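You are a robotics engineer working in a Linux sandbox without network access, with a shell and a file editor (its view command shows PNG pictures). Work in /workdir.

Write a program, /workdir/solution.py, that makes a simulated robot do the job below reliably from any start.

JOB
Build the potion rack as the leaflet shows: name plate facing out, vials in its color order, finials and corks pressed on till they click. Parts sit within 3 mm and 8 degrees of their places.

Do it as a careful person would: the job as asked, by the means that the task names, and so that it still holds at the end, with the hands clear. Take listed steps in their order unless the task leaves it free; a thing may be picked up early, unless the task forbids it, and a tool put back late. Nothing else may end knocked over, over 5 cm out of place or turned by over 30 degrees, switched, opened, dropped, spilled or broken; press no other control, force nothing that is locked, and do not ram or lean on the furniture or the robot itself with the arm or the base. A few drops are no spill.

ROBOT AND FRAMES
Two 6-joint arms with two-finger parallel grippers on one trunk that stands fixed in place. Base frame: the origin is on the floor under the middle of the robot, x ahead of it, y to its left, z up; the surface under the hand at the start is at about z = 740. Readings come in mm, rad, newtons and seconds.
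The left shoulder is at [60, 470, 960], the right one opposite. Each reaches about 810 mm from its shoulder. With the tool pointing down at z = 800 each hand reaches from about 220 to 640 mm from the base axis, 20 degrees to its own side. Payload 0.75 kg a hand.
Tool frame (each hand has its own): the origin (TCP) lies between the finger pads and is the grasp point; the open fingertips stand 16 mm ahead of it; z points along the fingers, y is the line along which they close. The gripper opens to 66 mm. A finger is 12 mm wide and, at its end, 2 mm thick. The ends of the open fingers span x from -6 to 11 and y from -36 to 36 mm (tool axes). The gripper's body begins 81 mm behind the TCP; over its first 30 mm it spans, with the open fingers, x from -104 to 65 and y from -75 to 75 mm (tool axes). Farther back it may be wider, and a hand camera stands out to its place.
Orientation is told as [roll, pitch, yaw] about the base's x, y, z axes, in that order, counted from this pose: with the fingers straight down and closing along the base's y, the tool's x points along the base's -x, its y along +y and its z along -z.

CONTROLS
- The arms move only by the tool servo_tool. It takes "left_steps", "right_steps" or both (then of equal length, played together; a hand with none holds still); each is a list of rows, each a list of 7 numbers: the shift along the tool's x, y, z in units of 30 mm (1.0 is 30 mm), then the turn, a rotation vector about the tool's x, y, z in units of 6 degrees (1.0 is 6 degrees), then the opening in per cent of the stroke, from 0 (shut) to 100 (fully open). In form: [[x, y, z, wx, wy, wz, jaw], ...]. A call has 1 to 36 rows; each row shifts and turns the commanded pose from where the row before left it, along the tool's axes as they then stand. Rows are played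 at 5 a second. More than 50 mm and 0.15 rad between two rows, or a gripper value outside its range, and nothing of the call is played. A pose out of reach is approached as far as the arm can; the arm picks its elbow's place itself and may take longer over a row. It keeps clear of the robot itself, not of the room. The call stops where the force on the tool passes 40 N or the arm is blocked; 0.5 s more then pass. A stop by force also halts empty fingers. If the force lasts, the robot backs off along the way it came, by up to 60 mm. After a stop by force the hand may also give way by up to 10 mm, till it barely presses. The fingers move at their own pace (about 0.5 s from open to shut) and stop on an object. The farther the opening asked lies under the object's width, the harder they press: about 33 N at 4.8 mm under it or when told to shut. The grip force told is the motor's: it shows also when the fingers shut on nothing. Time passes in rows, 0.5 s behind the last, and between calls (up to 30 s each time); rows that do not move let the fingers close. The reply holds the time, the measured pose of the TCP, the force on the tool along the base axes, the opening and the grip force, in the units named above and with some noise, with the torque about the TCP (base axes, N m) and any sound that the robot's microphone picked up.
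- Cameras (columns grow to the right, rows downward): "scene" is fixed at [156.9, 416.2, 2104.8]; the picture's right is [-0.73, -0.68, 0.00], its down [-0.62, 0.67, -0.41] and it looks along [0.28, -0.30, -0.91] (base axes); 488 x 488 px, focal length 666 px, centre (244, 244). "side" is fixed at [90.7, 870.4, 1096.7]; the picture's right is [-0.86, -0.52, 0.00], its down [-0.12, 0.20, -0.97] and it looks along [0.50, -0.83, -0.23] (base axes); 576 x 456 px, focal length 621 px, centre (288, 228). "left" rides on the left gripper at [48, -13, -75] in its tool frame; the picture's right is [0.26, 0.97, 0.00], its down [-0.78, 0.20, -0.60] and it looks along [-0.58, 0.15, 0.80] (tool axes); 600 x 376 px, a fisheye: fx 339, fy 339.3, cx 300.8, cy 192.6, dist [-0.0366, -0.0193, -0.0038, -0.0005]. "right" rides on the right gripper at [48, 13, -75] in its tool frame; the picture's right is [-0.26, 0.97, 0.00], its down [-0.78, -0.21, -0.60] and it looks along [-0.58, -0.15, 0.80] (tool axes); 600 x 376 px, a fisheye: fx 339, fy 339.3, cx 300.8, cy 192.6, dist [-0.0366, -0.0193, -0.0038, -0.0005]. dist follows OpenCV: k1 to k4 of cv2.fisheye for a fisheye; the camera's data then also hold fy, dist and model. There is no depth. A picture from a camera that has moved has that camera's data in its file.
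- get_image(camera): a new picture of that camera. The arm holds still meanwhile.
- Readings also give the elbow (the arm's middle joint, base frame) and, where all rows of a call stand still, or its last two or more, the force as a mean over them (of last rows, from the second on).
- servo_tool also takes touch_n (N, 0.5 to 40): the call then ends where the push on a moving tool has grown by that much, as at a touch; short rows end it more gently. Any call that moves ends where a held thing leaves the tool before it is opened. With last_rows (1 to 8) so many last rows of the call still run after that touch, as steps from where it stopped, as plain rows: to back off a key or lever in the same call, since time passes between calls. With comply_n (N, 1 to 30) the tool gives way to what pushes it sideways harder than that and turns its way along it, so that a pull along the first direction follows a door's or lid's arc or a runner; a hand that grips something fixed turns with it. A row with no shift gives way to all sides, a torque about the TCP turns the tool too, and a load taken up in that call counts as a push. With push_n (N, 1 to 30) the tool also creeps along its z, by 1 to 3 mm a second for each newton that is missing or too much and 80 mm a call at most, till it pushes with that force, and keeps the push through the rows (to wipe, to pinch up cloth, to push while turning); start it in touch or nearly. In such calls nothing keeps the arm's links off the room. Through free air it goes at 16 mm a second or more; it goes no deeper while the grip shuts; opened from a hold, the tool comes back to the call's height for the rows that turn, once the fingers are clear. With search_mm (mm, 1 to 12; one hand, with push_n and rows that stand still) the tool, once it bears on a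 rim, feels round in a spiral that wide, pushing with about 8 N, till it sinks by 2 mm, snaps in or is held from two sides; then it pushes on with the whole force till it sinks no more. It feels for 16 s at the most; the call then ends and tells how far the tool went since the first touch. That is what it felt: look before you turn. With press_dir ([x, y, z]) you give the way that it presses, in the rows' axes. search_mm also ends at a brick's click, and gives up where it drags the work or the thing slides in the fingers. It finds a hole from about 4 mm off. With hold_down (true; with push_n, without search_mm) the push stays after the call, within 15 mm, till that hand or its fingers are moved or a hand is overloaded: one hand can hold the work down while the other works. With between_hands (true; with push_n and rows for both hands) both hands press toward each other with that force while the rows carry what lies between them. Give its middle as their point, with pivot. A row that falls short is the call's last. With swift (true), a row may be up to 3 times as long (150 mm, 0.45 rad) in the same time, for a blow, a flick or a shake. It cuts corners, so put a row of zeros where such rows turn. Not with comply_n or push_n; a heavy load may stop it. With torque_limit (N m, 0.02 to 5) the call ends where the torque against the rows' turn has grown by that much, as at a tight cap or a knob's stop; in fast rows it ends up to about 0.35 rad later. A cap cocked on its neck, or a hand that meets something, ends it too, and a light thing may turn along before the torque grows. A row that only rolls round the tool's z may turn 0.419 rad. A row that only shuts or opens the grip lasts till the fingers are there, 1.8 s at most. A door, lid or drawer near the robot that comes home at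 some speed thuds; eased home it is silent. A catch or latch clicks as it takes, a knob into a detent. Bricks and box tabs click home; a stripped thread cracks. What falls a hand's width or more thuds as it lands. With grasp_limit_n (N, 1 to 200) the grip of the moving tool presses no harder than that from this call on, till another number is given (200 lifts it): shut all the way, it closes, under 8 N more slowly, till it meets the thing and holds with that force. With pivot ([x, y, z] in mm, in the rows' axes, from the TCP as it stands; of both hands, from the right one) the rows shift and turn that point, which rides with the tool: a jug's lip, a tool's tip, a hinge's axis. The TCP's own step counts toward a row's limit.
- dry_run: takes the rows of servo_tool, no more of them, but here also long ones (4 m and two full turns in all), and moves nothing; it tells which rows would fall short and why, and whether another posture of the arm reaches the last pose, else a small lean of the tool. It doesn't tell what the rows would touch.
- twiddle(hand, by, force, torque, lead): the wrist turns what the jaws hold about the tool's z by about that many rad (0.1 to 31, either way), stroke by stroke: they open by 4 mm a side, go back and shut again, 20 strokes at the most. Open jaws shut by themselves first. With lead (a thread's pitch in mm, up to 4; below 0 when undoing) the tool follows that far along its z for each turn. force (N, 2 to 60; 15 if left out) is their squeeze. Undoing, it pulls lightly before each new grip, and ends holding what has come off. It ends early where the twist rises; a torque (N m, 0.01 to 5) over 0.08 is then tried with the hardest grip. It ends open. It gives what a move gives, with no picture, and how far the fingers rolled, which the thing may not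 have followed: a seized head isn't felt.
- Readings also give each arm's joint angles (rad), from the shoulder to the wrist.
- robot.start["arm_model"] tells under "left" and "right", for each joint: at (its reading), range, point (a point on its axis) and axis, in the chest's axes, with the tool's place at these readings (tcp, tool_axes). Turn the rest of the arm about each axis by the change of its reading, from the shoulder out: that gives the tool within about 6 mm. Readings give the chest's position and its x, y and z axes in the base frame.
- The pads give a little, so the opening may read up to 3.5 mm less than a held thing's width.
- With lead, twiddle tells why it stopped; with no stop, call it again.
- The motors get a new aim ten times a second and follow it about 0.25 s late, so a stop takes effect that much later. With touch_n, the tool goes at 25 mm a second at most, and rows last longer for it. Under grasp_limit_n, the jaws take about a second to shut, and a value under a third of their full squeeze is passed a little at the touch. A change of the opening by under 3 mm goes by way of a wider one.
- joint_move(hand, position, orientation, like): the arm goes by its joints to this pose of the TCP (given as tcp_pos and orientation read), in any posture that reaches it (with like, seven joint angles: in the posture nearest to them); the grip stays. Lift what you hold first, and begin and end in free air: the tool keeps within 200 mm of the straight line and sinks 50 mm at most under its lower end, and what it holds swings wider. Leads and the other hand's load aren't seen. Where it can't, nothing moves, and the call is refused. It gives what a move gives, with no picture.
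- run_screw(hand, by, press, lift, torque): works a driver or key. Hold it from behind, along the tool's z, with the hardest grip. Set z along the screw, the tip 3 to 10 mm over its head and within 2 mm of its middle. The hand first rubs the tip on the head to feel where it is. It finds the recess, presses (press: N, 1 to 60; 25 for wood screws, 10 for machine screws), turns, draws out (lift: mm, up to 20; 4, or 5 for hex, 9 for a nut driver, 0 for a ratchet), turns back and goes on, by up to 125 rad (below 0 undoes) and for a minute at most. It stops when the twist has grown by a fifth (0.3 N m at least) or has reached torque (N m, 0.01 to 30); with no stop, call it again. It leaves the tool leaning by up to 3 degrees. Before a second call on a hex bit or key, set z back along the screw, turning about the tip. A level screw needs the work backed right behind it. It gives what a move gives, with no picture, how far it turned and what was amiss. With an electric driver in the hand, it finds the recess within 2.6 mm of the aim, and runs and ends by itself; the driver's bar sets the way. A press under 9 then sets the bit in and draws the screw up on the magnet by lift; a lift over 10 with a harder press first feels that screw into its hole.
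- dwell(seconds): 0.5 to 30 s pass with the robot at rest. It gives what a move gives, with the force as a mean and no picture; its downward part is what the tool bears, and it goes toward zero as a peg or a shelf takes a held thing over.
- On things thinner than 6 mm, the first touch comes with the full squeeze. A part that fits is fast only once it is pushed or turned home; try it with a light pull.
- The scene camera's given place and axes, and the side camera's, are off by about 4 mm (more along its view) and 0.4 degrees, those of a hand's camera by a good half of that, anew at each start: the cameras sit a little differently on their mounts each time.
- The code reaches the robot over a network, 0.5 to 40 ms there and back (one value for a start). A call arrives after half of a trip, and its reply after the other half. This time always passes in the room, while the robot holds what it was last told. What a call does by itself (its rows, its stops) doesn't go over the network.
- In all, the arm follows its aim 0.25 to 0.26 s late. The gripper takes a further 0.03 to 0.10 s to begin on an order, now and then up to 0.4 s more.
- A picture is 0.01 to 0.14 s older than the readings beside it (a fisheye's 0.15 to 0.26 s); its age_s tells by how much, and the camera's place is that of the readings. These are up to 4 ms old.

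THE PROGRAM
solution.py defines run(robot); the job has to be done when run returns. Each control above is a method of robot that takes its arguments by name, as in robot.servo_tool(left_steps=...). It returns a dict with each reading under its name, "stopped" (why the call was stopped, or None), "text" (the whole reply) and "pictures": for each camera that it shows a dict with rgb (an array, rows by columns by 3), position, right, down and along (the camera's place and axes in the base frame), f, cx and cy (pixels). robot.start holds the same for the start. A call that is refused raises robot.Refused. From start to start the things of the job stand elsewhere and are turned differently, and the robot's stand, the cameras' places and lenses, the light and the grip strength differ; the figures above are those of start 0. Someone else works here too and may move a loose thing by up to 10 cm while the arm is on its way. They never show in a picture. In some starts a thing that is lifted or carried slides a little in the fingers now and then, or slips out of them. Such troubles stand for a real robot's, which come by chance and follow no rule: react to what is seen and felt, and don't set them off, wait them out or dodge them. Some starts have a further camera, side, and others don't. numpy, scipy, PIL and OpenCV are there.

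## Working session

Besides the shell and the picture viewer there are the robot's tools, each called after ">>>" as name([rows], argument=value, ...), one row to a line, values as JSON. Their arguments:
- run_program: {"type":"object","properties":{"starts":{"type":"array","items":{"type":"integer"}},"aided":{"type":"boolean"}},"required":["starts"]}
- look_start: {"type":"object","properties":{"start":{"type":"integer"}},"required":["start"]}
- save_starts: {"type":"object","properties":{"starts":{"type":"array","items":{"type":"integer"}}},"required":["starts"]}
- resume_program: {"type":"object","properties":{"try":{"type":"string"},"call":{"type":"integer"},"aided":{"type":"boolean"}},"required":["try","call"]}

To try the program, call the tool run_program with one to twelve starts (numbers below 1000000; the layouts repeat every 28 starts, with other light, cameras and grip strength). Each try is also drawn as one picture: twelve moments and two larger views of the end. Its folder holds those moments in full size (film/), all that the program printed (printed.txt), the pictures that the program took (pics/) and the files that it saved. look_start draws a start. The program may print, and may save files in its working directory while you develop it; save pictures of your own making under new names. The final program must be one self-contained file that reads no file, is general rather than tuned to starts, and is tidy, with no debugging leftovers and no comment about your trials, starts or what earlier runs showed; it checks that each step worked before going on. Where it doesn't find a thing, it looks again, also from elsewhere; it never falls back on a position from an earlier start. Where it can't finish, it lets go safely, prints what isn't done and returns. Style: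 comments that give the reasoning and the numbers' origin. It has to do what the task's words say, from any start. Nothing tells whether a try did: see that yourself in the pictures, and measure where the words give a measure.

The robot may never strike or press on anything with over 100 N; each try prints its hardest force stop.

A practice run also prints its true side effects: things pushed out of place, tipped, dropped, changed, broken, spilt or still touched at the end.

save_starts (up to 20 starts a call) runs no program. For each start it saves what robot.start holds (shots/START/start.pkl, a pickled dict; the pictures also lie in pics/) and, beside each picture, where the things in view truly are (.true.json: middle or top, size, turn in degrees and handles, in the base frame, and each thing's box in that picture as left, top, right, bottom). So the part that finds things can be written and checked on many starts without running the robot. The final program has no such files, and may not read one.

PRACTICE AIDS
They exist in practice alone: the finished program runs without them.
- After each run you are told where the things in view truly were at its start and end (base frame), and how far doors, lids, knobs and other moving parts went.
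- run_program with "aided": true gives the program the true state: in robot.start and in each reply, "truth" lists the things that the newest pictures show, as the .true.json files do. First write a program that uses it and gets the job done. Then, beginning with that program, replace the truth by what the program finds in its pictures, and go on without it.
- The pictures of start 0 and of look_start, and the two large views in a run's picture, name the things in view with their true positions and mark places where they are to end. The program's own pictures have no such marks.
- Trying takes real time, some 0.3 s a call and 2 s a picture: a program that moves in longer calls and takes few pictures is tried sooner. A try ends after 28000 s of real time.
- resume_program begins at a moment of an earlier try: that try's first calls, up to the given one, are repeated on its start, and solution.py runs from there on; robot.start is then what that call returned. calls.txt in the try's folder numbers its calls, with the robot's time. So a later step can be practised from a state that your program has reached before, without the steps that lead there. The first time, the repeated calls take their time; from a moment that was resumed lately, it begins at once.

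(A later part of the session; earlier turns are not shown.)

```bash
cd /workdir && cat src/40_arm.py
```

```text
# ---------------------------------------------------------------------------------------------
# An arm. Its joints: turn about the upright, shoulder, elbow, forearm roll, wrist bend, wrist roll.
# ---------------------------------------------------------------------------------------------

# Link lengths from robot.start['arm_model']; the upper arm is cranked by 60 mm.
UPPER_ARM, CRANK, FOREARM, HAND = np.hypot(300, 60), np.arctan2(60, 300), 300.0, 199.7
# The joint ranges less a reserve for corrections. They also keep the elbow and the wrist from
# coming straight, where a small move of the tool takes a large move of the joints.
LOWEST = np.array([-2.0, -1.2, 0.38, -2.6, 0.22, -2.9])
HIGHEST = np.array([2.0, 1.19, 2.75, 2.6, 2.05, 2.9])
FINGERS_DOWN = np.diag([-1.0, 1.0, -1.0])
FULL_OPENING = 66.0


def links(q):
    """The elbow, the wrist and the tool's pose, from the shoulder."""
    q = np.moveaxis(q, -1, 0)
    plane = rot_z(q[0])
    elbow = (plane @ rot_y(q[1] + CRANK))[..., 2] * UPPER_ARM
    forearm = plane @ rot_y(q[1] + q[2])
    wrist = elbow + forearm[..., 2] * FOREARM
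    R = forearm @ rot_z(q[3]) @ rot_y(q[4]) @ rot_z(q[5])
    return elbow, wrist, pose(wrist + R[..., 2] * HAND, R)


def joints_for(T):
    """The joints that give the tool this pose, or the stretched arm where it is out of reach."""
    wrist = T[..., :3, 3] - T[..., :3, 2] * HAND
    turn = np.arctan2(wrist[..., 1], wrist[..., 0])
    bend = np.arccos(np.clip((norm(wrist) ** 2 - UPPER_ARM ** 2 - FOREARM ** 2) / (2 * UPPER_ARM * FOREARM), -1, 1))
    lean = (np.arctan2(norm(wrist[..., :2]), wrist[..., 2])
            - np.arctan2(FOREARM * np.sin(bend), UPPER_ARM + FOREARM * np.cos(bend)))
    M = (rot_z(turn) @ rot_y(lean + bend)).swapaxes(-1, -2) @ T[..., :3, :3]
    return np.stack([turn, lean - CRANK, bend + CRANK, np.arctan2(M[..., 1, 2], M[..., 0, 2]),
                     np.arccos(np.clip(M[..., 2, 2], -1, 1)), np.arctan2(M[..., 2, 1], -M[..., 2, 0])], -1)


def reserve(q):
    """How far the joints are inside their ranges."""
    return np.minimum(q - LOWEST, HIGHEST - q).min(-1)


def pointing(heading, tilt):
    """The tool's axes with the fingers tilted from straight down towards a heading, the camera behind them."""
    return rot_z(heading) @ rot_y(-tilt) @ FINGERS_DOWN


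def lead(q, direction):
    """How far the command stands ahead of a joint that has just moved in that direction (+1, -1).

    Measured on slow ramps. Friction and sag grow with the load, so with the reach of the wrist.
    """
    far = (norm(links(q)[1][:2]) - 390) / 170
    forward = np.array([0.1, 0.5 - 0.35 * max(far, -0.3), 0.4 + 0.15 * far, 0.15, 0.15, 0.2])
    backward = np.array([0.1, 0.9 + 0.85 * max(far, -0.7), 0.4 - 0.2 * far, 0.15, 0.15, 0.2])
    return DEG * ((forward - backward) + direction * (forward + backward)) / 2


# A joint at rest breaks free this much beyond its lead, and then jumps by about as much.
STICK = DEG * np.array([0.15, 0.3, 0.3, 0.3, 0.3, 0.3])
# N mm for each rad that the command lies beyond a blocked joint; measured by pushing on the board.
STIFFNESS = 1000 * np.array([90, 310, 360, 70, 68, 25])


class Setback(Exception):
    """Something went otherwise than planned, so that the step has to be taken up anew."""


def slopes_of(function, x):
    """How the pose that a function gives changes with each of its arguments."""
    here = function(x)
    return np.array([difference(function(x + 1e-5 * e), here) / 1e-5 for e in np.eye(len(x))]).T


class Arm:
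    """Moves one arm, and learns from its camera where its tool truly is.

    The readings are off as if each joint had an offset and the shoulder stood elsewhere. `errors`
    holds these (6 and 3 numbers), the camera's error on its mount (6), what is left over in the
    present posture (6) and how far the rack has slid (6). A Kalman filter refines them with each
    picture of the board.
    """
    MOUNT, LEFT_OVER, SLIDE = slice(9, 15), slice(15, 21), slice(21, 27)
    LEFT_OVER_SPREAD = spread(0.6, 0.2 * DEG)

    def __init__(self, robot, side, base):
        self.robot, self.side, self.base, self.other = robot, side, base, None
        self.sign = 1 if side == 'left' else -1
        self.shoulder = np.add(robot.start['chest position'], robot.start['arm_model'][side]['point'][1])
        self.note(robot.start)
        self.aim, self.jaw, self.load = self.q.copy(), self.opening, None
        self.nominal_mount = inverse(self.read) @ View(robot.start['pictures'][side]).T
        self.errors = np.zeros(27)
        self.doubt = np.diag(np.r_[[2.2 * DEG] * 6, 10, 10, 6, [2.5] * 3, [0.3 * DEG] * 3, [0] * 12] ** 2)
        self.doubt[self.LEFT_OVER, self.LEFT_OVER] = self.LEFT_OVER_SPREAD
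        self.looked_from = self.q

    def note(self, reply):
        R = Rotation.from_euler('xyz', reply[self.side + '_orientation']).as_matrix() @ FINGERS_DOWN
        self.read = pose(reply[self.side + '_tcp_pos'], R)
        self.q = joints_for(shifted(self.read, -self.shoulder))
        self.opening, self.reply = reply[self.side + '_width'], reply

    # Where things truly are

    def tool(self, q=None, errors=None):
        """The tool's true pose in the world at the joint readings q."""
        q, e = self.q if q is None else q, self.errors if errors is None else errors
        return self.base @ shifted(links(q + e[:6])[2], self.shoulder + e[6:9]) @ motion(e[self.LEFT_OVER], 0 * UP)

    def joints(self, T):
        """The joint readings at which the tool truly has the pose T."""
        e = self.errors
        T = inverse(self.base) @ T @ inverse(motion(e[self.LEFT_OVER], 0 * UP))
        return joints_for(shifted(T, -self.shoulder - e[6:9])) - e[:6]

    def limbs(self, q):
        """Shoulder, elbow and wrist in the world."""
        elbow, wrist, _ = links(q + self.errors[:6])
        return apply(self.base, self.shoulder + np.stack([0 * elbow, elbow, wrist], -2))

    @property
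    def held(self):
        """The load where it is in the world; `load` itself has its pose in the tool's frame."""
        return self.load.at(self.tool() @ self.load.T)

    @property
    def things(self):
        """The arm as it stands, with its load."""
        bones = [LIMB.at(pose(a, turn_onto(UP, unit(b - a)))) for a, b in itertools.pairwise(self.limbs(self.q))]
        return [hand(round(self.opening)).at(self.tool()), *bones] + ([self.held] if self.load else [])

    def mount(self, errors):
        return motion(errors[self.MOUNT], self.nominal_mount[:3, 3]) @ self.nominal_mount

    def learn(self, camera, view, movers, scenery):
        """Fit things of known pose in the view, and correct the errors that `camera` depends on."""
        J = slopes_of(camera, self.errors)
        cov = J @ self.doubt @ J.T
        cov = (cov + cov.T) / 2
        fit = Fit([view], movers, scenery, view.eye, cov)
        fit.good = fit.share > 0.5 and fit.count * fit.share ** 2 > 22
        if fit.good:
            seen, before = inverse(fit.M) @ view.T, self.errors
            for _ in range(3):
                J = slopes_of(camera, self.errors)
                gain = self.doubt @ J.T @ np.linalg.inv(J @ self.doubt @ J.T)
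                self.errors = before + gain @ (difference(seen, camera(self.errors)) + J @ (self.errors - before))
            # Half of the information only: the sizes of the things are a little off as well.
            self.doubt = np.linalg.solve(np.eye(27) + self.doubt @ J.T @ fit.info @ J / 2, self.doubt)
        return fit

    def look(self, rack, scenery):
        """A picture from this hand, set right in the world by the fixtures and the rack that it shows."""
        view = View(self.robot.get_image(camera=self.side)['pictures'][self.side])
        q = joints_for(shifted(view.T @ inverse(self.nominal_mount), -self.shoulder))
        fade = np.exp(-0.02 - norm(q - self.looked_from) / 0.4)
        keep = np.r_[np.ones(15), np.full(6, fade), np.zeros(6)]
        self.errors, self.doubt, self.looked_from = keep * self.errors, np.outer(keep, keep) * self.doubt, q
        self.doubt[self.LEFT_OVER, self.LEFT_OVER] += (1 - fade ** 2) * self.LEFT_OVER_SPREAD
        self.doubt[self.SLIDE, self.SLIDE] = rack.doubt

        def camera(errors):
            return self.tool(q, errors) @ self.mount(errors)

        def slide(errors):
            return motion(errors[self.SLIDE], rack.base.centre)

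        def set_right():
            own = [fingers(self.opening)] + ([self.load] if self.load else [])
            view.T, view.own = camera(self.errors), [t.at(self.tool(q) @ t.T) for t in own]

        set_right()
        view.balance([*FIXTURES, *rack.things, *scenery])
        board = self.learn(camera, view, FIXTURES, [*rack.things, *scenery])
        set_right()
        frame = self.learn(lambda errors: inverse(slide(errors)) @ camera(errors), view, rack.things[:5],
                           [*FIXTURES, *rack.things[5:], *scenery])      # up to the rail: long, sharp edges
        view.sure = board.good or frame.good
        view.fits = board, frame    #dev
        rack.T, rack.doubt = slide(self.errors) @ rack.T, self.doubt[self.SLIDE, self.SLIDE].copy()
        set_right()
        return view

    def learn_mount(self, view):
        """The fingers in the picture tell how the camera sits on the hand."""
        view = view.moved(self.mount(self.errors) @ inverse(view.T))
        view.own = []
        return self.learn(self.mount, view, [fingers(self.opening)], [])

    # Moving

    def play(self, aims, jaw=None, **options):
        """Send the commanded joints as rows."""
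        self.jaw = self.jaw if jaw is None else jaw
        rows, ends = [], []
        for aim in aims:
            last = ends[-1] if ends else self.aim
            step = difference(links(aim)[2], links(last)[2])
            pieces = int(max(norm(step[:3]) / 42, norm(step[3:]) / 0.13)) + 1      # under the row limits
            for a, b in itertools.pairwise(np.linspace(last, aim, pieces + 1)):
                step = inverse(links(a)[2]) @ links(b)[2]
                rows.append([*(step[:3, 3] / 30).tolist(), *(rot_vector(step[:3, :3]) / (6 * DEG)).tolist(),
                             float(np.clip(100 * self.jaw / FULL_OPENING, 0, 100))])
                ends.append(b)
        for first in range(0, len(rows), 36):
            self.note(self.robot.servo_tool(**{self.side + '_steps': rows[first:first + 36]}, **options))
            self.other.note(self.reply)         # a resting arm creeps, by a few mm in all
            self.aim = ends[first:first + 36][-1]
            if self.reply['stopped']:
                self.aim = self.q.copy()        # a stop puts the command on the reading
                raise Setback(f"the {self.side} arm stopped: {self.reply['stopped']}")

    def follow(self, path, jaw=None, speed=36.0, **options):
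        """Go through a path of joint readings, at up to `speed` mm a row, easing in and out."""
        path, start = np.array([self.q, *path]), self.q
        steps = np.array([difference(links(b)[2], links(a)[2]) for a, b in itertools.pairwise(path)])
        turns = np.maximum(norm(steps[:, 3:]), 0.7 * abs(np.diff(path, axis=0)).max(1))
        length = np.r_[0, np.cumsum(np.maximum(norm(steps[:, :3]), 300 * turns) / speed + 1e-9)]
        count = int(length[-1] + 2.5)
        pace = np.minimum(np.minimum(np.arange(count) + 0.7, np.arange(count)[::-1] + 0.4), 2)
        at = np.cumsum(pace) / pace.sum() * length[-1]
        targets = np.array([np.interp(at, length, column) for column in path.T]).T
        # A joint that is to move gets its lead at once, so that all start together.
        ahead, aims = self.aim - self.q, []
        coming = np.r_[targets[1:], targets[-1:]] - np.r_[[self.q], targets[:-1]]
        for q, change in zip(targets, coming):
            ahead = np.where(abs(change) > 0.05 * DEG, lead(q, np.sign(change)), ahead)
            aims.append(q + ahead)
        self.play(aims + aims[-1:], jaw, **options)
        self.find_aim(self.q - start)

    def find_aim(self, moved):
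        """The command can't be read, but in free air it lies within the friction of the reading."""
        ahead = np.clip(self.aim - self.q, lead(self.q, -1) - STICK, lead(self.q, 1) + STICK)
        self.aim = self.q + np.where(abs(moved) > DEG, (ahead + lead(self.q, np.sign(moved))) / 2, ahead)

    def line(self, T, start=None):
        """The joints along the straight way to the pose T."""
        start = self.tool() if start is None else start
        step = difference(T, start)
        count = int(max(norm(step[:3]) / 8, norm(step[3:]) / 0.05)) + 1
        return [self.joints(motion(step * k / count, start[:3, 3]) @ start) for k in range(1, count + 1)]

    def slopes(self, point):
        """How a point of the tool shifts and turns with each joint."""
        return slopes_of(lambda q: self.tool(q) @ pose(point), self.q)

    def settle(self, T, point, within, slant=UP, tries=6):
        """Trim the pose till a point of the tool is `within` (3 mm, 3 degrees) of its place, or of
        the slanting line through it.

        Each joint that moves adds a jump of its own, so the fewest and finest joints are used.
        """
        weigh = np.diag(1 / np.multiply(within, (1, 1, 1, DEG, DEG, DEG)))
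        weigh[:2, 2] = -slant[:2] / slant[2] / within[:2]
        for _ in range(tries):
            miss = weigh @ difference(T @ pose(point), self.tool() @ pose(point))
            if abs(miss).max() < 1:
                break
            J = weigh @ self.slopes(point)
            best, change = miss @ miss, None
            for used in itertools.islice(itertools.product((0, 1), repeat=6), 1, None):
                step = np.linalg.lstsq(J * used, miss, rcond=1e-6)[0]
                step = np.sign(step) * np.maximum(abs(step), 0.8 * STICK) * used
                cost = norm(miss - J @ step) ** 2 + norm(norm(J.T) * used * STICK / 2.5) ** 2
                if cost < best:
                    best, change = cost, step
            if change is None:
                break
            # Small steps need the full breakaway lead for a moment.
            aim = np.where(change != 0, self.q + change + lead(self.q, np.sign(change)), self.aim)
            aim = np.where(change * (aim - self.aim) > 0, aim, self.aim + change / 2)
            start = self.q
            self.play([aim, aim])
            self.find_aim(self.q - start)
        return abs(weigh @ difference(T @ pose(point), self.tool() @ pose(point))).max()

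    def feel(self, point, stations):
        """Move a point of the tool through stations (mm aside, mm down, rows), aside by the first
        joint alone and down by the shoulder alone. The other joints stay stuck, and the shoulder
        only ever goes down: so friction, worth 10 N either way, never adds to the push."""
        J, aims, last = self.slopes(point), [], np.zeros(2)
        for *station, rows in stations:
            turns = np.array(station) / (norm(J[:3, 0]), -J[2, 1])
            ahead = lead(self.q, np.r_[np.sign(turns[0] - last[0]), np.ones(5)])[:2]
            aims += [np.r_[self.q[:2] + ahead + turn, self.aim[2:]] for turn in np.linspace(last, turns, rows + 1)[1:]]
            last = turns
        self.play(aims)

    def press(self, T, point, force):
        """Press a point of the tool straight down, at the pose T. Each joint gets the command that
        its share of the load calls for; a command that is merely lower would push outwards as well."""
        q, give = self.joints(T), -force * self.slopes(point)[2] / STIFFNESS
        aim = q + give + lead(q, np.clip(give / (0.3 * DEG), -1, 1))
        self.play([(self.aim + aim) / 2, aim, aim])

    def relax(self):
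        """Take the push off, so that the hand doesn't jump when it lets go."""
        self.play([self.q + lead(self.q, 0)] * 2)

    def grip(self, jaw):
        self.play([self.aim], jaw)
```

```bash
cd /workdir && cat src/50_cell.py src/60_plan.py
```

```text
# ---------------------------------------------------------------------------------------------
# Both arms among the things: room, routes, and where to look from
# ---------------------------------------------------------------------------------------------

WAY_ROOM = 12.0     # kept from all things on the way: a moving hand strays by up to 5 mm
ARM_ROOM = 45.0     # kept from the other arm: nearer, the robot's own guard pushes the two apart
# For the left hand: x, y, z, and heading and tilt in degrees. With their mirror images for the
# right hand, these show each place on and round the board from two sides or more.
SURVEY = [(-180, 100, 960, -15, 0), (-180, 250, 940, -75, 12), (20, 330, 940, -80, 12), (60, 450, 940, -90, 12),
          (-50, 260, 940, 15, 0), (-130, 450, 940, -90, 12), (-225, 330, 940, 0, 0)]
PARK = (-230, 480, 1000, 0, 0)


@functools.cache
def hand_shell(opening):
    """Points all over the hand, and the room that each needs; the fingertips' place is known best."""
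    points = np.vstack([shape.shell(6 if shape.z[1] > 0 else 13) for shape in hand(opening).shapes])
    return points, np.interp(-points[:, 2], (0, 80), (0, 4))


def room(tools, opening, things, far, load=None):
    """For each pose of the tool: the room between the things and the hand with its load, up to `far`."""
    points, need = hand_shell(round(opening))
    if load:
        shell = apply(load.T, load.shapes[0].shell(6))
        points, need = np.vstack([points, shell]), np.r_[need, np.zeros(len(shell))]
    return np.concatenate([np.minimum((gaps(apply(some, points), things, far + 4) - need).min(-1), far)
                           for some in np.array_split(tools, len(tools) // 60 + 1)])


def sight_info(sight):
    """A picture fixes a place across its line of sight only: to 0.2 mm, or worse from over 250 mm."""
    return (np.eye(3) - np.outer(unit(sight), unit(sight))) * (min(250 / norm(sight), 1) / 0.2) ** 2


def mirrored(arm, x, y, z, heading, tilt):
    return pose((x, arm.sign * y, z), pointing(arm.sign * heading * DEG, tilt * DEG))


class Rack:
    """The base with the parts that are `built` onto it, in its own frame. It only lies on the mat
    and slides under a push of 5 to 10 N, so its pose T is followed in every picture."""

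    def __init__(self):
        self.T, self.built, self.doubt = np.eye(4), [], spread((1, 1, 0), (0, 0, 0.3 * DEG))

    def placed(self, part):
        return part.at(self.T @ part.T)

    @property
    def base(self):
        return self.placed(BASE)

    @property
    def things(self):
        return [self.placed(part) for part in (BASE, *self.built)]

    def pushed(self):
        self.doubt = self.doubt + spread((2.5, 2.5, 0), (0, 0, 0.8 * DEG))


class Cell:
    """The arms and what is known of the things: the rack, `loose` parts, and `lost` ones, which
    keep the pose where they last were."""

    def __init__(self, robot, base):
        self.robot, self.base = robot, base
        self.arms = [Arm(robot, side, base) for side in ('left', 'right')]
        self.arms[0].other, self.arms[1].other = self.arms[::-1]
        self.furniture = [*BASKETS, TRUNK.at(base)]
        self.rack, self.loose, self.lost = Rack(), [RAIL, PLATE], list(ROUND_PARTS)

    def things(self, *without):
        return [t for t in (*FIXTURES, *self.rack.things, *self.furniture, *self.loose) if t not in without]

    def look(self, arm):
        return arm.look(self.rack, [*self.furniture, *self.loose, *arm.other.things])

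    # Moving

    def apart(self, arm, q):
        """For each posture: the room between this arm and the other one."""
        things, (_, elbow, wrist) = arm.other.things, np.moveaxis(arm.limbs(q), -2, 0)
        forearm = np.linspace(elbow, wrist, 6, axis=1)
        shell = apply(arm.tool(q), hand_shell(round(FULL_OPENING))[0][::5])
        return np.minimum(gaps(shell, things, 2 * ARM_ROOM).min(1), gaps(forearm, things, 3 * ARM_ROOM).min(1) - 42)

    def route(self, arm, T, opening, descend=True):
        """Straight up, across by the joints, and straight down, as low as the things allow: what
        slips out of the fingers then falls least. Gives the joints and the room along the way."""
        things, rises, ends = self.things(), np.arange(0, 260, 6.0), []

        def rooms(q):
            return room(arm.tool(q), opening, things, 40, arm.load)

        for end in (arm.tool(), T):
            q = np.clip(arm.joints(shifted(end, rises[:, None] * UP)), LOWEST - 0.08, HIGHEST + 0.02)
            ends.append((q, rooms(q), end[2, 3] + rises))
        tried = None
        for height in np.arange(MAT_Z, 1060, 15):
            tops = [np.argmax((free >= WAY_ROOM) & (z >= height)) for _, free, z in ends]
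            if tops == tried:
                continue
            tried, (up, down) = tops, [(q[:top + 1], free[:top + 1]) for (q, free, _), top in zip(ends, tops)]
            across = np.linspace(up[0][-1], down[0][-1], int(abs(up[0][-1] - down[0][-1]).max() / 0.025) + 2)
            across = across, rooms(across)
            if across[1].min() >= WAY_ROOM - 1:
                legs = [up, across] + descend * [(down[0][::-1], down[1][::-1])]
                return [np.concatenate(column) for column in zip(*legs)]
        return None

    def passes(self, arm, path):
        """Whether the path keeps off the other arm, or at least gets no nearer than it begins."""
        apart = self.apart(arm, path[::2])
        return apart.min() >= min(ARM_ROOM, apart[0] - 3)

    def travel(self, arm, route, jaw):
        path, free = route
        # Slow where it is tight, and a little before: the arm trails its command and cuts corners.
        free = np.min([np.roll(np.r_[free, free[-1:], free[:1]], k) for k in (-1, 0, 1)], 0)[:-2]
        arm.follow(path, jaw, np.clip(4 + 0.8 * free, 7, 36))

    def move(self, arm, T, jaw=None, descend=True):
        """Go to a pose, or with descend=False only to where there is room over it."""
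        route = self.route(arm, T, max(arm.opening, jaw or 0), descend)
        if not route:
            raise Setback(f'no way for the {arm.side} hand')
        if not self.passes(arm, route[0]):
            self.park(arm.other)
        self.travel(arm, route, jaw)

    def rise(self, arm, more=0.0):
        """Straight up out of a tight place, and then some more."""
        self.move(arm, shifted(arm.tool(), more * UP), descend=False)

    def park(self, arm):
        route = self.route(arm, mirrored(arm, *PARK), FULL_OPENING)
        if not route or arm.load:
            raise Setback(f"the {arm.side} hand can't make way")
        self.travel(arm, route, FULL_OPENING)

    # Looking

    def vantage(self, arm, points, doubt, seen=(), distances=(230, 290)):
        """Take the arm to where a picture tells most of the points' place, whose covariance is
        `doubt`. The `seen` thing is the one that they lie on."""
        R = pointing(*np.meshgrid(np.arange(-180, 180, 15) * DEG, np.array([0, 15, 30]) * DEG)).reshape(-1, 3, 3)
        camera, target = turned(R) @ arm.nominal_mount, points.mean(0)
        sight = camera[:, :3, :3] @ unit((0, -0.1, 1))          # over the picture's middle, off the fingers
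        q = arm.joints(np.vstack([pose(target - d * sight - camera[:, :3, 3], R) for d in distances]))
        q = np.vstack([arm.q, q[reserve(q) > 0.03]])
        good = room(arm.tool(q), FULL_OPENING, self.things(), 20) >= 20
        q = q[good & (self.apart(arm, q) > ARM_ROOM + 15)]
        blinds = [t for t in (*self.things(), *arm.other.things) if t.kind == 'hand' or t.distance(target) > 1]
        costs = []
        for joints in q:
            camera = arm.tool(joints) @ arm.nominal_mount
            rays, at = points - camera[:3, 3], apply(inverse(camera), target)
            shown = np.mean(trace(blinds, camera[:3, 3], unit(rays))[0] > norm(rays) - 3)
            shown *= abs(at[0]) < 0.6 * at[2] and -0.4 * at[2] < at[1] < 0.2 * at[2]
            left = np.linalg.inv(np.linalg.inv(doubt) + sight_info(rays.mean(0)) * shown ** 2)
            costs.append(np.log(np.diag(left) @ (1, 1, 0.3)) + 0.25 * abs(joints - arm.q).max() ** 0.5
                         if shown else np.inf)
        for k in np.argsort(costs)[:12]:
            if np.isinf(costs[k]):
                break
            if (q[k] == arm.q).all():
                return True
            route = self.route(arm, arm.tool(q[k]), FULL_OPENING)
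            if route and self.passes(arm, route[0]):
                self.travel(arm, route, FULL_OPENING)
                return True
        return False

    def survey(self):
        """Look over the whole place with both hands. This also teaches the arms their errors."""
        views = []
        self.park(self.arms[1])
        for arm in self.arms:
            for k, place in enumerate(SURVEY):
                self.move(arm, mirrored(arm, *place), FULL_OPENING)
                views.append(self.look(arm))
                if k < 3:
                    arm.learn_mount(views[-1])
        if not any(thing.kind == 'leaflet' for thing in self.furniture):
            scene = View(self.robot.get_image(camera='scene')['pictures']['scene']).moved(self.base)
            scene.balance(self.things())
            self.furniture.append(find_leaflet([*views, scene]))
        self.update(views)

    def search(self, place):
        """Look round a place from three sides."""
        views, info = [], np.eye(3) / 10
        points = np.r_[place[:2], MAT_Z + 25] + circle_samples(0 * UP, 40, 8)[:, :3]
        for arm in sorted(self.arms, key=lambda arm: -arm.sign * place[1]):
            if len(views) < 3 and arm.other.things[0].distance(points).min() < 250:
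                self.park(arm.other)
            while len(views) < 3 and self.vantage(arm, points, np.linalg.inv(info), distances=(260, 330)):
                if views and norm(views[-1].eye - apply(arm.tool(), arm.nominal_mount[:3, 3])) < 20:
                    break
                views.append(self.look(arm))
                info += sight_info(points.mean(0) - views[-1].eye)
        if views:
            self.update(views, place, 140)

    def lose(self, part):
        self.loose.remove(part)
        self.lost.append(part)

    def missing(self, part, views):
        """Whether the views show that a round part is no longer where it was."""
        agreement, seen = Hunt(part, views, self.things(part)).agreement(part)
        return seen > 0.5 and agreement < 0.1

    def update(self, views, around=None, within=np.inf):
        """Strike off the loose parts that the views show to be gone, and look for all that are lost."""
        for part in list(self.loose):
            if part.kind in ROUND and (around is None or norm(part.centre - around) < within) \
                    and self.missing(part, views):
                self.lose(part)
        wanted = [ROUND[part.kind] for part in self.lost if part.kind in ROUND]
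        for part in find_parts(wanted, views, self.things(), around, within):
            self.lost.remove(min((p for p in self.lost if p.kind == part.kind),
                                 key=lambda p: norm(p.centre - part.centre)))
            self.loose.append(part)


# ---------------------------------------------------------------------------------------------
# Planning: how to hold a part, and whether to set it down on the way for a better hold
# ---------------------------------------------------------------------------------------------

PAD = np.array([3.0, 0.0, 9.0])     # the middle of the pads' ends, in the tool's frame
REGRASP = 3.5                       # what setting down and taking anew costs; a tilt of 30 degrees costs 1


class Holds:
    """The ways to hold a kind of part: G are its poses in the tool's frame, `spins` the turns of
    the part that change nothing. `points` are where the pads may lie, each with a cost."""

    def __init__(self, part, width, opening, points, headings, tilts, spins):
        ways = [(pose(PAD) @ inverse(pose(point[:3], pointing(heading * DEG, tilt * DEG))), point[3])
                for point in points for heading in headings for tilt in tilts]
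        self.G, self.costs = (np.array(column, float) for column in zip(*ways))
        self.tools = turned(rot_z(np.arange(spins) * 2 * np.pi / spins))[:, None] @ np.linalg.inv(self.G)
        self.width, self.opening = width, opening
        self.costs[room(self.tools[0], opening, [part.at(np.eye(4))], 5) < 0.5] = np.inf


@functools.cache
def holds(kind):
    """Round parts are held at their widest, high enough for the fingertips to clear the seat; the
    jaws come 6 to 7 mm off on each side. The rail is held by a web between two of its holes: the
    jaws then close along it, so that the hand can tilt outwards, which it must to reach that far."""
    if kind == 'plate':
        return Holds(PLATE, 5.5, 24, [(0, 0, 26, 0)], (90, -90), np.arange(-45, 46, 7.5), 1)
    if kind == 'rail':
        webs = [(0, y, z, abs(y) / 60 + z / 8) for y in (-64.5, -21.5, 21.5, 64.5) for z in (5.5, 9.5)]
        return Holds(RAIL, 15.5, 30, webs, (0,), np.arange(-45, 46, 5), 2)
    width, heights = dict(post=(19.6, [(32, 0)]), finial=(24.2, [(12.5, 0)]), cork=(21.1, [(19.5, 0), (13, 0.5)])).get(
        kind, (26, [(63, 0), (42, 0.5)]))
    return Holds(ROUND[kind], width, width + 13, [(0, 0, *h) for h in heights], (0,), np.arange(-150, 151, 7.5), 24)


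def squared(part):
    """A round part's pose, spun so that its y axis is level."""
    if part.kind not in ROUND:
        return part.T
    y = unit(np.cross(UP, part.axis) + (0, 1e-6, 0))
    return pose(part.T[:3, 3], np.c_[np.cross(y, part.axis), y, part.axis])


class Site:
    """A pose of a part. For each arm and hold: the best pose of the tool there, and what it costs."""

    def __init__(self, cell, part, things, seat=None):
        self.part, self.seat, way = part, seat, holds(part.kind)
        tools = squared(part) @ way.tools
        tilt, roll = np.arccos(np.clip(-tools[..., 2, 2], -1, 1)), np.arcsin(abs(tools[..., 2, 1]))
        q, raised = (np.array([arm.joints(shifted(tools, rise * UP)) for arm in cell.arms]) for rise in (0, 50))
        reserves = np.minimum(reserve(q), reserve(raised) + 0.06)
        # Tilted, the hand sees less of its load. With the elbow nearly straight, fine moves go astray.
        costs = ((tilt / (30 * DEG)) ** 2 + (roll / (15 * DEG)) ** 2 + way.costs / 2
                 + (np.maximum(0.12 - reserves, 0) / 0.1) ** 2
                 + (np.maximum((0.95 if seat else 0.75) - q[..., 2], 0) / (0.15 if seat else 0.2)) ** 2)
        costs[(reserves < 0) | (tilt > 76 * DEG) | (roll > 31 * DEG)] = np.inf
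        if seat and part.kind in ROUND:
            costs[..., way.costs > 0] = np.inf        # the lower holds would reach into the rail or round the neck
        possible, free = np.isfinite(costs).any(0), np.zeros(tilt.shape)
        if possible.any():
            free[possible] = room(tools[possible], way.opening, things, 6)
        costs += np.where(free < 1, np.inf, ((6 - free) / 3) ** 2)
        self.costs = costs.min(1).ravel()
        self.tools = tools[costs.argmin(1), np.arange(len(way.G))].reshape(-1, 4, 4)


def free_spots(things, count=5):
    """The roomiest places on the mat, well apart from one another."""
    places = np.mgrid[-120:131:6, -270:271:6, MAT_Z + 6:MAT_Z + 7].reshape(3, -1).T
    free = gaps(places, [t for t in things if t not in (TABLE_TOP, BOARD, WORK_MAT)], 60.0)
    free -= norm(places[..., :2] - (-100, 0)) / 40          # both hands reach the front of the middle best
    spots = []
    while len(spots) < count and free.max() > 22:
        spots.append(np.r_[places[free.argmax(), :2], MAT_Z])
        free[norm(places - spots[-1]) < 75] = 0
    return spots


def stopovers(cell, part, things, lying):
    """Sites where a round part can be stood on the mat, or laid on it in eight directions."""
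    part, sites = ROUND[part.kind], []
    for spot in free_spots(things):
        poses = [pose(spot)]
        if lying:
            rest = pose(spot + part.corners[:, 0].max() * UP)
            poses = [rest @ turned(rot_z(a * DEG) @ rot_y(90 * DEG)) @ pose(-part.middle) for a in range(0, 360, 45)]
        for T in poses:
            others = [t for t in things if t not in (TABLE_TOP, BOARD, WORK_MAT)]
            if gaps(apply(T, part.shapes[0].shell(6)), others).min() > 10:
                sites.append(Site(cell, part.at(T), things))
                # A post stands on a tenon 7 mm wide, and anything that lies may roll.
                sites[-1].costs += 0.5 if lying else 1.5 * (part.kind == 'post')
    return sites


Leg = collections.namedtuple('Leg', 'cost arm part pick site put')


def first_leg(cell, start, ends, between=()):
    """The first leg of the cheapest way to one of the ends. A leg keeps its arm and its hold; up
    to three sites in between may change them."""
    sites, costs = [*ends, *between], np.array([site.costs for site in (*ends, *between)])
    onward = np.r_[np.zeros(len(ends)), np.full(len(between), np.inf)]
    for _ in range(3):
        by_hold = (costs + onward[:, None]).min(0)
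        onward[len(ends):] = REGRASP + (costs[len(ends):] + by_hold).min(1, initial=np.inf)
    total = start.costs + costs + onward[:, None]
    n, k = np.unravel_index(total.argmin(), total.shape)
    return Leg(total[n, k], cell.arms[2 * k // costs.shape[1]], start.part, start.tools[k], sites[n], sites[n].tools[k])


def cheapest(cell, part, seats, without=(), direct=False):
    """The best first leg for a part to one of the seats, as if some things weren't there."""
    things = cell.things(part, *without)
    start, ends = Site(cell, part, things), [Site(cell, cell.rack.placed(seat.part), things, seat) for seat in seats]
    leg, between = first_leg(cell, start, ends), []
    for lying, worth in ((False, REGRASP + 1), (True, 2 * REGRASP + 2)):
        if part.kind in ROUND and leg.cost > worth and not direct:
            between += stopovers(cell, part, things, lying)
            leg = first_leg(cell, start, ends, between)
    return leg


def clearing(cell, part, seats, cost):
    """A leg that takes another loose part out of the way, if that saves enough of this cost."""
    others = [t for t in cell.loose if t.kind in ROUND and t is not part]
    ideal = cheapest(cell, part, seats, others)
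    tools, opening = np.array([ideal.pick, ideal.put]), holds(part.kind).opening
    blockers = [t for t in others if room(tools, opening, [t], 5).min() < 4 or ideal.site.part.distance(t.centre) < 18]
    shadow = [hand(round(opening)).at(shifted(T, -drop * UP)) for T in tools for drop in (0, 40, 80)]
    for blocker in blockers if ideal.cost + 1.5 * REGRASP * len(blockers) < cost else ():
        things = cell.things(blocker)
        ends = stopovers(cell, blocker, [*things, *shadow, ideal.site.part], abs(blocker.axis[2]) < 0.7)
        leg = ends and first_leg(cell, Site(cell, blocker, things), ends)
        if leg and np.isfinite(leg.cost):
            return leg
    return None


def plan(cell, parts, seats):
    """The next leg on the way of one of these like parts to one of the seats."""
    legs = sorted((cheapest(cell, part, seats, direct=True) for part in parts), key=lambda leg: leg.cost)
    for leg in legs:
        if leg.cost > REGRASP + 1:
            leg = cheapest(cell, leg.part, seats)
        if leg.cost > 2 * REGRASP:
            leg = clearing(cell, leg.part, seats, leg.cost) or leg
        if np.isfinite(leg.cost):
            return leg
    raise Setback(f'no way to bring the {parts[0].kind} to its place')
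```

```bash
cd /workdir && cat src/70_job.py dev/hooks.py tmp/build.py
```

```text
# ---------------------------------------------------------------------------------------------
# The job
# ---------------------------------------------------------------------------------------------

# A part in its place on the rack. `gates` are the heights over it at which the part has to find a
# hole, `lean` is how it leans into the first one (degrees along x and y; chamfered parts need none),
# `within` is how near it is brought before that (mm and degrees), `clicks` that it snaps on.
Seat = collections.namedtuple('Seat', 'part gates lean within clicks')
ROUND_FIT = (0.6, 0.6, 2, 1.5, 1.5, 20)
STEPS = {
    'name plate': [Seat(PLATE.at(pose((SLOT_X, 0, BASE_Z - 7.5))), (7.5,), (9, 5), (1.2, 1.2, 2, 2, 2, 0.7), False)],
    'posts': [Seat(POST.at(pose((0, y, BASE_Z - 11))), (11,), (0, 0), ROUND_FIT, False) for y in POST_Y],
    'rail': [Seat(RAIL.at(pose((0, 0, 806))), (18,), (0, 0), (0.7, 0.7, 1.5, 0.6, 2, 0.4), False)],
    'finials': [Seat(FINIAL.at(pose((0, y, 814))), (10,), (0, 0), ROUND_FIT, True) for y in POST_Y],
    **{f'{name} vial': [Seat(vial.at(pose((0, y, BASE_Z - 3))), (48, 3), (5, 5), ROUND_FIT, False)]
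       for (name, vial), y in zip(VIALS.items(), SEAT_Y)},
    'corks': [Seat(STOPPER.at(pose((0, y, 844))), (10,), (0, 0), ROUND_FIT, True) for y in SEAT_Y]}
HOVER = 4.0         # over a gate: trimming the pose makes the hand jump by up to 2 mm


def nearest(part, T):
    """Of the poses that are as good as T for this part, the one nearest to its present pose."""
    if part.kind in ROUND:
        return pose(T[:3, 3], turn_onto(part.axis, T[:3, 2]) @ part.T[:3, :3])
    return T @ turned(rot_z(np.pi)) if part.kind == 'rail' and part.T[:3, 0] @ T[:3, 0] < 0 else T


def still_holds(arm):
    """The opening reads 1.7 mm less than what is between the pads."""
    return abs(arm.opening + 1.7 - holds(arm.load.kind).width) < 3


def confirm(cell, part, view):
    """The part's pose from close by. Whatever the view shows to be gone from its place is lost."""
    for other in [t for t in cell.loose if t.kind in ROUND and norm(t.centre - part.centre) < 160]:
        if cell.missing(other, [view]):
            cell.lose(other)
            raise Setback(f'the {other.kind} is no longer where it was')
    stands = abs(part.axis[2]) > 0.999
    cov = spread((2, 2, 0.2), (0, 0, (part.kind not in ROUND) * DEG)) if stands else spread((2, 2, 0.7), 3 * DEG)
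    fit = Fit([view], [part], cell.things(part), part.centre, cov)
    note('confirm', part.kind, fit=fit)    #dev
    if fit.share < 0.3 and fit.count > 0:
        cell.lose(part)
        raise Setback(f'the {part.kind} is no longer where it was')
    return part.at(fit.M @ part.T)


def pick(cell, leg):
    arm, way = leg.arm, holds(leg.part.kind)
    cell.move(arm, leg.pick @ pose((0, 0, -55)), way.opening, descend=False)
    part = confirm(cell, leg.part, cell.look(arm))
    T = part.T @ inverse(leg.part.T) @ leg.pick
    cell.move(arm, T)
    arm.settle(T, PAD, (1.5, 1.5, 1.5, 3, 3, 3), tries=3)
    G = inverse(arm.tool()) @ part.T
    note('at', difference(arm.tool(), T))    #dev
    arm.grip(0)
    # The fingers centre the part between them.
    arm.load = part.at(shifted(G, (0, -(G @ inverse(part.T) @ T)[1, 3], 0)))
    cell.loose.remove(leg.part)
    note('gripped', arm.opening)    #dev
    if not still_holds(arm):
        raise Setback(f'the {part.kind} was not caught')


def foot(part):
    """Points round the lower end of a part, where it is to go in."""
    shell = part.shapes[0].shell(8)
    shell = apply(part.T, shell[np.argsort(apply(part.T, shell)[:, 2])[:max(len(shell) // 3, 20)]])
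    return shell[::len(shell) // 16]


def measure(cell, arm, again=False, need=0.4):
    """Correct where the load is, by pictures from both hands, till that is good to `need` mm.

    It may slide and pivot between the pads at any time, but across them it stays as it was."""
    own = cell.look(arm)
    own.own = own.own[:1]
    tool, held = arm.tool(), arm.held
    axes, points, views = np.kron(np.eye(2), tool[:3, :3]), foot(held), []
    cov = axes @ (spread((2.5, 0.4, 2.5), np.array([0.7, 4, 0.7]) * DEG) if again else
                  spread((3, 2, 3), np.array([2, 5, 2]) * DEG)) @ axes.T
    info = np.linalg.inv(cov[:3, :3])
    for view in (own, None, None):
        if view is None:
            doubt = np.linalg.inv(info)
            if np.diag(doubt).max() < need ** 2 or not cell.vantage(arm.other, points, doubt):
                break
            view = cell.look(arm.other).moved(tool @ inverse(arm.tool()))       # as before the hand crept on
        if view.sure and view.inside(view.project(points)).mean() > 0.5:
            views.append(view)
            info = info + sight_info(points.mean(0) - view.eye)
    # A second, wider search catches a load that has slipped far; it has to be clearly better.
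    fits = [Fit(views, [held], [*cell.things(), hand(round(arm.opening)).at(tool)], apply(tool, PAD), cov * wide)
            for wide in (1, 6) if views]
    fit = views and fits[fits[1].count > 1.15 * fits[0].count]
    note('measure', held.kind, len(views), fit=fit)    #dev
    if not fit or fit.share < 0.3:
        raise Setback(f"the {held.kind} can't be seen in the hand")
    arm.load = arm.load.at(inverse(tool) @ fit.M @ held.T)


def tool_for(arm, T, over=0.0):
    """The tool's pose that has the load so far over the pose T."""
    return shifted(nearest(arm.held, T), over * UP) @ inverse(arm.load.T)


def lowest(part):
    return apply(part.T, part.shapes[0].shell(8))[:, 2].min()


def enter(arm, goal, lean, within, sense):
    """Get the load into a hole whose mouth it has at the pose `goal`; tells whether it went in.

    The holes leave about half a millimetre, less than the arm can aim. So a part without a chamfer
    leans, touches down short of the hole and slides on: its leading edge dips in and is caught by
    the far side.
    """
    tip = arm.load.T[:3, 3]
    sweep, slant = arm.slopes(tip)[:3, :2].T
    slant, sense = slant / slant[2], sense * np.sign(sweep[0])
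    way, short = sense * unit(sweep), 2.5 * any(lean)
    start = motion(np.r_[-short * way, np.cross(UP, way * (*lean, 0)) * DEG], goal[:3, 3]) @ goal
    T = shifted(start, (goal[2, 3] - lowest(arm.load.at(start))) * UP + HOVER * slant) @ inverse(arm.load.T)
    arm.follow(arm.line(T), speed=8)
    left = arm.settle(T, tip, np.multiply(within, 1.5 if short else 1), slant, tries=8)
    note('hover', '%.1f' % left, difference(arm.tool() @ pose(tip), T @ pose(tip)))    #dev

    def sunk():
        return lowest(arm.held) < goal[2, 3] - 2 and norm((arm.held.T - goal)[:2, 3]) < 6

    # The arm presses with 0.8 N for each mm down, and 0.3 N for each mm aside.
    down = lowest(arm.held) - goal[2, 3] + 3
    if short:
        for aside in (10, 17, 24):
            arm.feel(tip, [(0, down, 4)] * (aside == 10) + [(sense * aside, down, 4), (sense * aside, down, 1)])
            note('slid', difference(arm.held.T, goal), arm.reply[arm.side + '_ft_force'])    #dev
            down = 3
            if (arm.held.T - goal)[:3, 3] @ way > -0.3 or sunk():
                break
        arm.feel(tip, [(sense * 3, 3, 1), (sense * 2, 6, 3)])
    else:
        arm.feel(tip, [(0, down + 1.5, 4), (0, down + 1.5, 1)])
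        if not sunk():      # on the chamfer, held by friction
            note('stuck', difference(arm.held.T, goal), arm.reply[arm.side + '_ft_force'])    #dev
            arm.feel(tip, [(8, 4, 2), (-8, 4, 3), (0, 5, 2)])
    note('dip', difference(arm.held.T, goal), arm.reply[arm.side + '_ft_force'], sunk())    #dev
    return sunk()


def push_home(arm, seat, place):
    """Upright, down to the seat, and on till it clicks if it is to; tells whether a click was heard.
    A part that leans keeps its low edge against the wall meanwhile, so that its high edge clears."""
    held, tip = arm.held, arm.load.T[:3, 3]
    aside = np.clip(held.axis / (2 * DEG), -1, 1) * (1.5, 1.5, 0) * any(seat.lean)
    T = tool_for(arm, shifted(place, aside / 2))
    over = np.r_[place[:2, 3], max(held.T[2, 3], place[2, 3] + 1)] + aside
    poses = [shifted(arm.tool(), over - held.T[:3, 3]), tool_for(arm, pose(over - UP, place[:3, :3])), T]
    arm.follow([q for a, b in itertools.pairwise([arm.tool(), *poses]) for q in arm.line(b, a)], speed=5)
    note('down', difference(arm.tool() @ pose(tip), T @ pose(tip)), arm.reply[arm.side + '_ft_force'])    #dev
    for force in (4, 10, 16, 22, 28) if seat.clicks else (3,):
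        if 'click' not in arm.reply['text']:
            arm.press(T, tip, force)
            note('press', force, difference(arm.tool() @ pose(tip), T @ pose(tip)), arm.reply[arm.side + '_ft_force'])    #dev
    return 'click' in arm.reply['text']


def sits(part, place, mm, degrees):
    miss = difference(part.T, nearest(part, place))
    return norm(miss[:3]) < mm and norm(miss[3:]) < degrees * DEG


def insert(cell, arm, seat):
    cell.move(arm, tool_for(arm, cell.rack.placed(seat.part).T, seat.gates[0] + 3 * HOVER))
    clicked = False
    for attempt in range(7):
        measure(cell, arm, again=attempt > 0)
        place = cell.rack.placed(seat.part).T
        height = arm.held.T[2, 3] - place[2, 3]
        note('is', difference(arm.held.T, nearest(arm.held, place)), 'rack', difference(cell.rack.T, np.eye(4)))    #dev
        if height < 1.3 and (clicked or not seat.clicks or attempt > 3):
            return
        gate = max((gate for gate in seat.gates if gate < lowest(arm.held) - place[2, 3] + 1.5), default=0)
        lean = np.multiply(seat.lean, gate == seat.gates[0])
        # Slides go the way that pushes the rack back to where it was, and every other one the other way.
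        sense = (-1) ** attempt * (1 if cell.rack.T[0, 3] < 0 else -1)
        cell.rack.pushed()
        if not gate or enter(arm, shifted(nearest(arm.held, place), gate * UP), lean, seat.within, sense):
            clicked |= push_home(arm, seat, place)
            arm.relax()
    raise Setback(f"the {seat.part.kind} doesn't go in")


def set_down(cell, arm, T):
    cell.move(arm, tool_for(arm, T, 2 * HOVER))
    measure(cell, arm, need=2.0)
    T = tool_for(arm, T)
    arm.follow(arm.line(shifted(T, HOVER * UP)), speed=6)
    arm.follow(arm.line(shifted(T, -1.5 * UP)), speed=4)
    arm.relax()


def let_go(cell, arm):
    part, arm.load = arm.held, None
    arm.grip(holds(part.kind).opening)
    cell.loose.append(part)
    cell.rise(arm)
    return part


def carry(cell, leg):
    """One leg: take a part, and put it in its seat or down on the way there."""
    arm, seat = leg.arm, leg.site.seat
    pick(cell, leg)
    # Of the spins that a round part allows, the plan has chosen one.
    cell.move(arm, shifted(leg.put, (seat.gates[0] if seat else 0) * UP), descend=False)
    if seat:
        insert(cell, arm, seat)
    else:
        set_down(cell, arm, leg.site.part.T)
    part = let_go(cell, arm)
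    if seat:
        cell.rack.pushed()
        views = [cell.look(a) for a in (arm.other, arm)]
        fit = Fit(views, [part], [*cell.things(part), *arm.things], part.centre, spread(1.2, 1.5 / part.radius))
        cell.loose.remove(part)
        part = part.at(fit.M @ part.T)
        place = cell.rack.placed(seat.part).T
        note('left', difference(part.T, nearest(part, place)), 'rack', difference(cell.rack.T, np.eye(4)), fit=fit)    #dev
        if fit.share > 0.3 and sits(part, place, 2.2, 5):
            cell.rack.built.append(seat.part)
        else:
            (cell.lost if fit.share < 0.3 else cell.loose).append(part)


def recover(cell):
    """After a setback: hands up and empty, and look for what is lost."""
    for arm in cell.arms:
        if arm.load and not still_holds(arm):
            cell.lost.append(arm.held)
            arm.grip(holds(arm.load.kind).opening)
            arm.load = None
        if arm.load:
            raise SystemExit
        cell.rise(arm)
    for part in list(cell.lost):
        if part in cell.lost and part.T[2, 3]:
            cell.search(part.centre)
    if cell.lost:
        cell.survey()


def do_step(cell, seats):
    """Fill these seats; tells whether that was done."""
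    kind = seats[0].part.kind
    for _ in range(8 * len(seats) + 4):
        free = [seat for seat in seats if seat.part not in cell.rack.built]
        if not free:
            return True
        try:
            if any(part.kind == kind for part in cell.lost):
                raise Setback(f'a {kind} is missing')
            carry(cell, plan(cell, [part for part in cell.loose if part.kind == kind], free))
        except Setback as setback:
            print(f'{kind}: {setback}')
            recover(cell)
    return False


def run(robot):
    cell = Cell(robot, find_board(robot.start['pictures']['scene']))
    cell.survey()
    for name, seats in STEPS.items():
        if not do_step(cell, seats):
            break
    for arm in cell.arms:
        cell.park(arm)
# ---- dev hooks: logging, state dumps, resume
import pickle,time,os,traceback,sys
np.set_printoptions(precision=2,suppress=True,linewidth=200)
CFG=dict(steps=None,resume=None,stop=None); CFG.update(globals().get('DEV',{}))
class Spy:
    def __init__(s,robot,n=0): s.r=robot; s.start=robot.start; s.Refused=robot.Refused; s.n=n; s.real=0; s.t=0; s.truth=robot.start.get('truth')
    def __getattr__(s,name):
        if name.startswith('__'): raise AttributeError(name)
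        def call(**k):
            t=time.time(); r=getattr(s.r,name)(**k); s.n+=1; s.real+=time.time()-t; s.t=r.get('t',s.t)
            if r.get('truth'): s.truth=r['truth']
            x=[l for l in r['text'].split('\n') if l and not l.startswith(('left','right','chest','t:'))]
            if x and name!='get_image': note('TEXT',' | '.join(x)[:300])
            pickle.dump(dict(n=s.n,name=name,args=k,r={a:b for a,b in r.items() if a!='pictures'}),F['calls'])
            if name=='servo_tool' and 'cell' in F:
                for a in F['cell'].arms:
                    if a.side+'_steps' not in k and norm(np.subtract(r[a.side+'_tcp_pos'],a.read[:3,3]))>4: note('NUDGED',a.side,np.subtract(r[a.side+'_tcp_pos'],a.read[:3,3]))
            return r
        return call
F={}; ALL_STEPS=list(STEPS.values())
def fmt(a):
    if isinstance(a,np.ndarray) and a.shape==(6,): return '[%.1f %.1f %.1f | %.1f %.1f %.1f]'%(*a[:3],*a[3:]/DEG)
    if isinstance(a,(list,np.ndarray)) and np.shape(a)==(3,): return '[%.1f %.1f %.1f]'%tuple(a)
    return '%.2f'%a if isinstance(a,float) else str(a)
def brief(t): return (t.kind,t.T)
def note(*a,fit=None):
    if 'log' not in F: return
    s=' '.join(map(fmt,a))
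    if fit:
        s+=' fit#%d %s share %.2f n %d %s'%(F['nfit'],[getattr(v,'n',0) for v in fit.views],fit.share,fit.count,fmt(fit.step)); F['nfit']+=1
        pickle.dump(dict(tag=a[0],views=[dict(n=v.n,side=v.side,T=v.T,own=[brief(t) for t in v.own],opening=v.opening) for v in fit.views],movers=[brief(t) for t in fit.movers],scenery=[brief(t) for t in fit.scenery if t not in FIXTURES and t not in BASKETS],openings=[b.opening for b in F['cell'].arms],pivot=fit.pivot,cov=fit.cov,step=fit.step),F['fits']); F['fits'].flush()
    if a[0] in('is','left','confirm') and F['spy'].truth and F.get('kind'):
        c=F['cell']; p=F['part'](); O=[t for t in F["spy"].start.get("truth",[]) if t["name"]=="rack rail" and t["centre"][2]==765]
        if 'O' not in F and O: F['O']=np.array([O[0]['centre'][0]-120,O[0]['centre'][1]-25,0])
        if p is not None and 'O' in F:
            t=min(F['spy'].truth,key=lambda t:norm(np.array(t['centre'])-F['O']-p.centre)); s+=' | est-true %s tilt %d'%(fmt(p.centre-np.array(t['centre'])+F['O']),t['tilt'])
    print('%4d %5.0f %s'%(F['spy'].n,F['spy'].t,s),file=F['log'],flush=True)
_look=Arm.look
def look(self,rack,scenery):
    before=self.tool(); R0=rack.T; v=_look(self,rack,scenery); a,b=v.fits; v.n=F['spy'].n; v.side=self.side; v.opening=self.opening
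    d=difference(self.tool(),before)
    if not v.sure or norm(d[:3])>2.5 or norm(rack.T[:3,3]-R0[:3,3])>1 or any(f.count>40 and f.share<.7 for f in v.fits): note('  look',self.side,'board %.2f n %d rack %.2f n %d'%(a.share,a.count,b.share,b.count),d,'slid',rack.T[:3,3]-R0[:3,3])
    pickle.dump(dict(n=v.n,side=v.side,T=v.T,own=[brief(t) for t in v.own],opening=v.opening,errors=self.errors,q=self.q,share=a.share,count=a.count,rshare=b.share,rcount=b.count,rack=rack.T),F['views']); F['views'].flush()
    return v
Arm.look=look
def tilt_of(T): return '%s h%d t%d'%(fmt(T[:3,3]),np.arctan2(T[1,2],T[0,2])/DEG,np.arccos(-T[2,2])/DEG)
def dump(cell):
    arms=[{k:(brief(v) if k=='load' and v else v) for k,v in a.__dict__.items() if k not in('robot','reply','other')} for a in cell.arms]
    pickle.dump(dict(n=F['spy'].n,base=cell.base,arms=arms,leaflet=[t.T for t in cell.furniture if t.kind=='leaflet'],rack=(cell.rack.T,cell.rack.doubt,[brief(t) for t in cell.rack.built]),**{k:[brief(t) for t in getattr(cell,k)] for k in('loose','lost')}),F['states']); F['states'].flush()
def unpickle(f):
    f=open(f,'rb')
    while True:
        try: yield pickle.load(f)
        except (EOFError,pickle.UnpicklingError): return
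def restore(st,robot=None):
    K={**ROUND,'rail':RAIL,'plate':PLATE}; cell=Cell.__new__(Cell); cell.robot=robot; cell.base=st['base']; cell.arms=[]
    for d in st['arms']:
        a=Arm.__new__(Arm); a.__dict__.update(d); a.robot=robot; a.load=d['load'] and K[d['load'][0]].at(d['load'][1]); cell.arms.append(a)
    cell.arms[0].other,cell.arms[1].other=cell.arms[::-1]
    cell.furniture=[*BASKETS,TRUNK.at(cell.base),*[LEAFLET.at(T) for T in st['leaflet']]]
    for k in('loose','lost'): setattr(cell,k,[K[kind].at(T) for kind,T in st[k]])
    cell.rack=Rack(); cell.rack.T,cell.rack.doubt,b=st['rack']; cell.rack.built=[[s.part for S in ALL_STEPS for s in S if s.part.kind==kind and norm(s.part.T[:3,3]-T[:3,3])<8][0] for kind,T in b]
    return cell
_plan=plan
def plan(cell,parts,seats):
    dump(cell); t=time.process_time()
    if CFG['stop'] and CFG['stop'](cell): raise SystemExit
    leg=_plan(cell,parts,seats)
    F['kind']=leg.part.kind; F['part']=lambda: leg.arm.held if leg.arm.load else None
    note('== PLAN',leg.part.kind,leg.part.centre,'tilt %d'%(angle_between(leg.part.axis,UP)/DEG),leg.arm.side,'cost %.1f'%leg.cost,'pick',tilt_of(leg.pick),'put',tilt_of(leg.put),'SEAT' if leg.site.seat else 'spot','%.1fs'%(time.process_time()-t))
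    return leg
_recover=recover
def recover(cell):
    note('!! SETBACK',sys.exc_info()[1]); _recover(cell); note('   recovered; lost',[t.kind for t in cell.lost])
_Cell=Cell.__init__
def init(self,*a): _Cell(self,*a); F['cell']=self
Cell.__init__=init
_run=run
def run(robot):
    t0=time.time(); r=CFG['resume']
    F.update(log=open('log.txt','w'),nfit=0,spy=Spy(robot,r[1] if r else 0),**{k:open(k+'.pkl','wb') for k in('fits','views','states','calls')})
    if CFG['steps']:
        for k in list(STEPS):
            if not any(w in k for w in CFG['steps']): del STEPS[k]
    try:
        if r:
            F['cell']=cell=restore([s for s in unpickle(f'/workdir/runs/{r[0]}/states.pkl') if s['n']==r[1]][0],F['spy'])
            for a in cell.arms: a.note(robot.start)
            for name,seats in STEPS.items():
                if not do_step(cell,seats): break
            for arm in cell.arms: cell.park(arm)
        else: _run(F['spy'])
    except SystemExit: print('exit')
    except Exception: traceback.print_exc(file=sys.stdout)
    finally:
        if 'cell' in F: dump(F['cell']); print('built',len(F['cell'].rack.built),end=' ')
        print('calls',F['spy'].n,'sim %d real %d (robot %d) cpu %d'%(F['spy'].t,time.time()-t0,F['spy'].real,time.process_time()))
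        for f in F.values():
            if hasattr(type(f),'close'): f.close()
import glob,sys
out=''.join(open(f).read() for f in sorted(glob.glob('/workdir/src/*.py')))
if sys.argv[1]=='final': out=''.join(l for l in out.splitlines(True) if not l.rstrip().endswith('#dev'))
else: out+='\n\nDEV=dict(%s)\n'%sys.argv[1]+open('/workdir/dev/hooks.py').read()+''.join(open(f).read() for f in sys.argv[2:])
compile(out,'solution.py','exec'); open('/workdir/solution.py','w').write(out); print(len(out.splitlines()),'lines')
```

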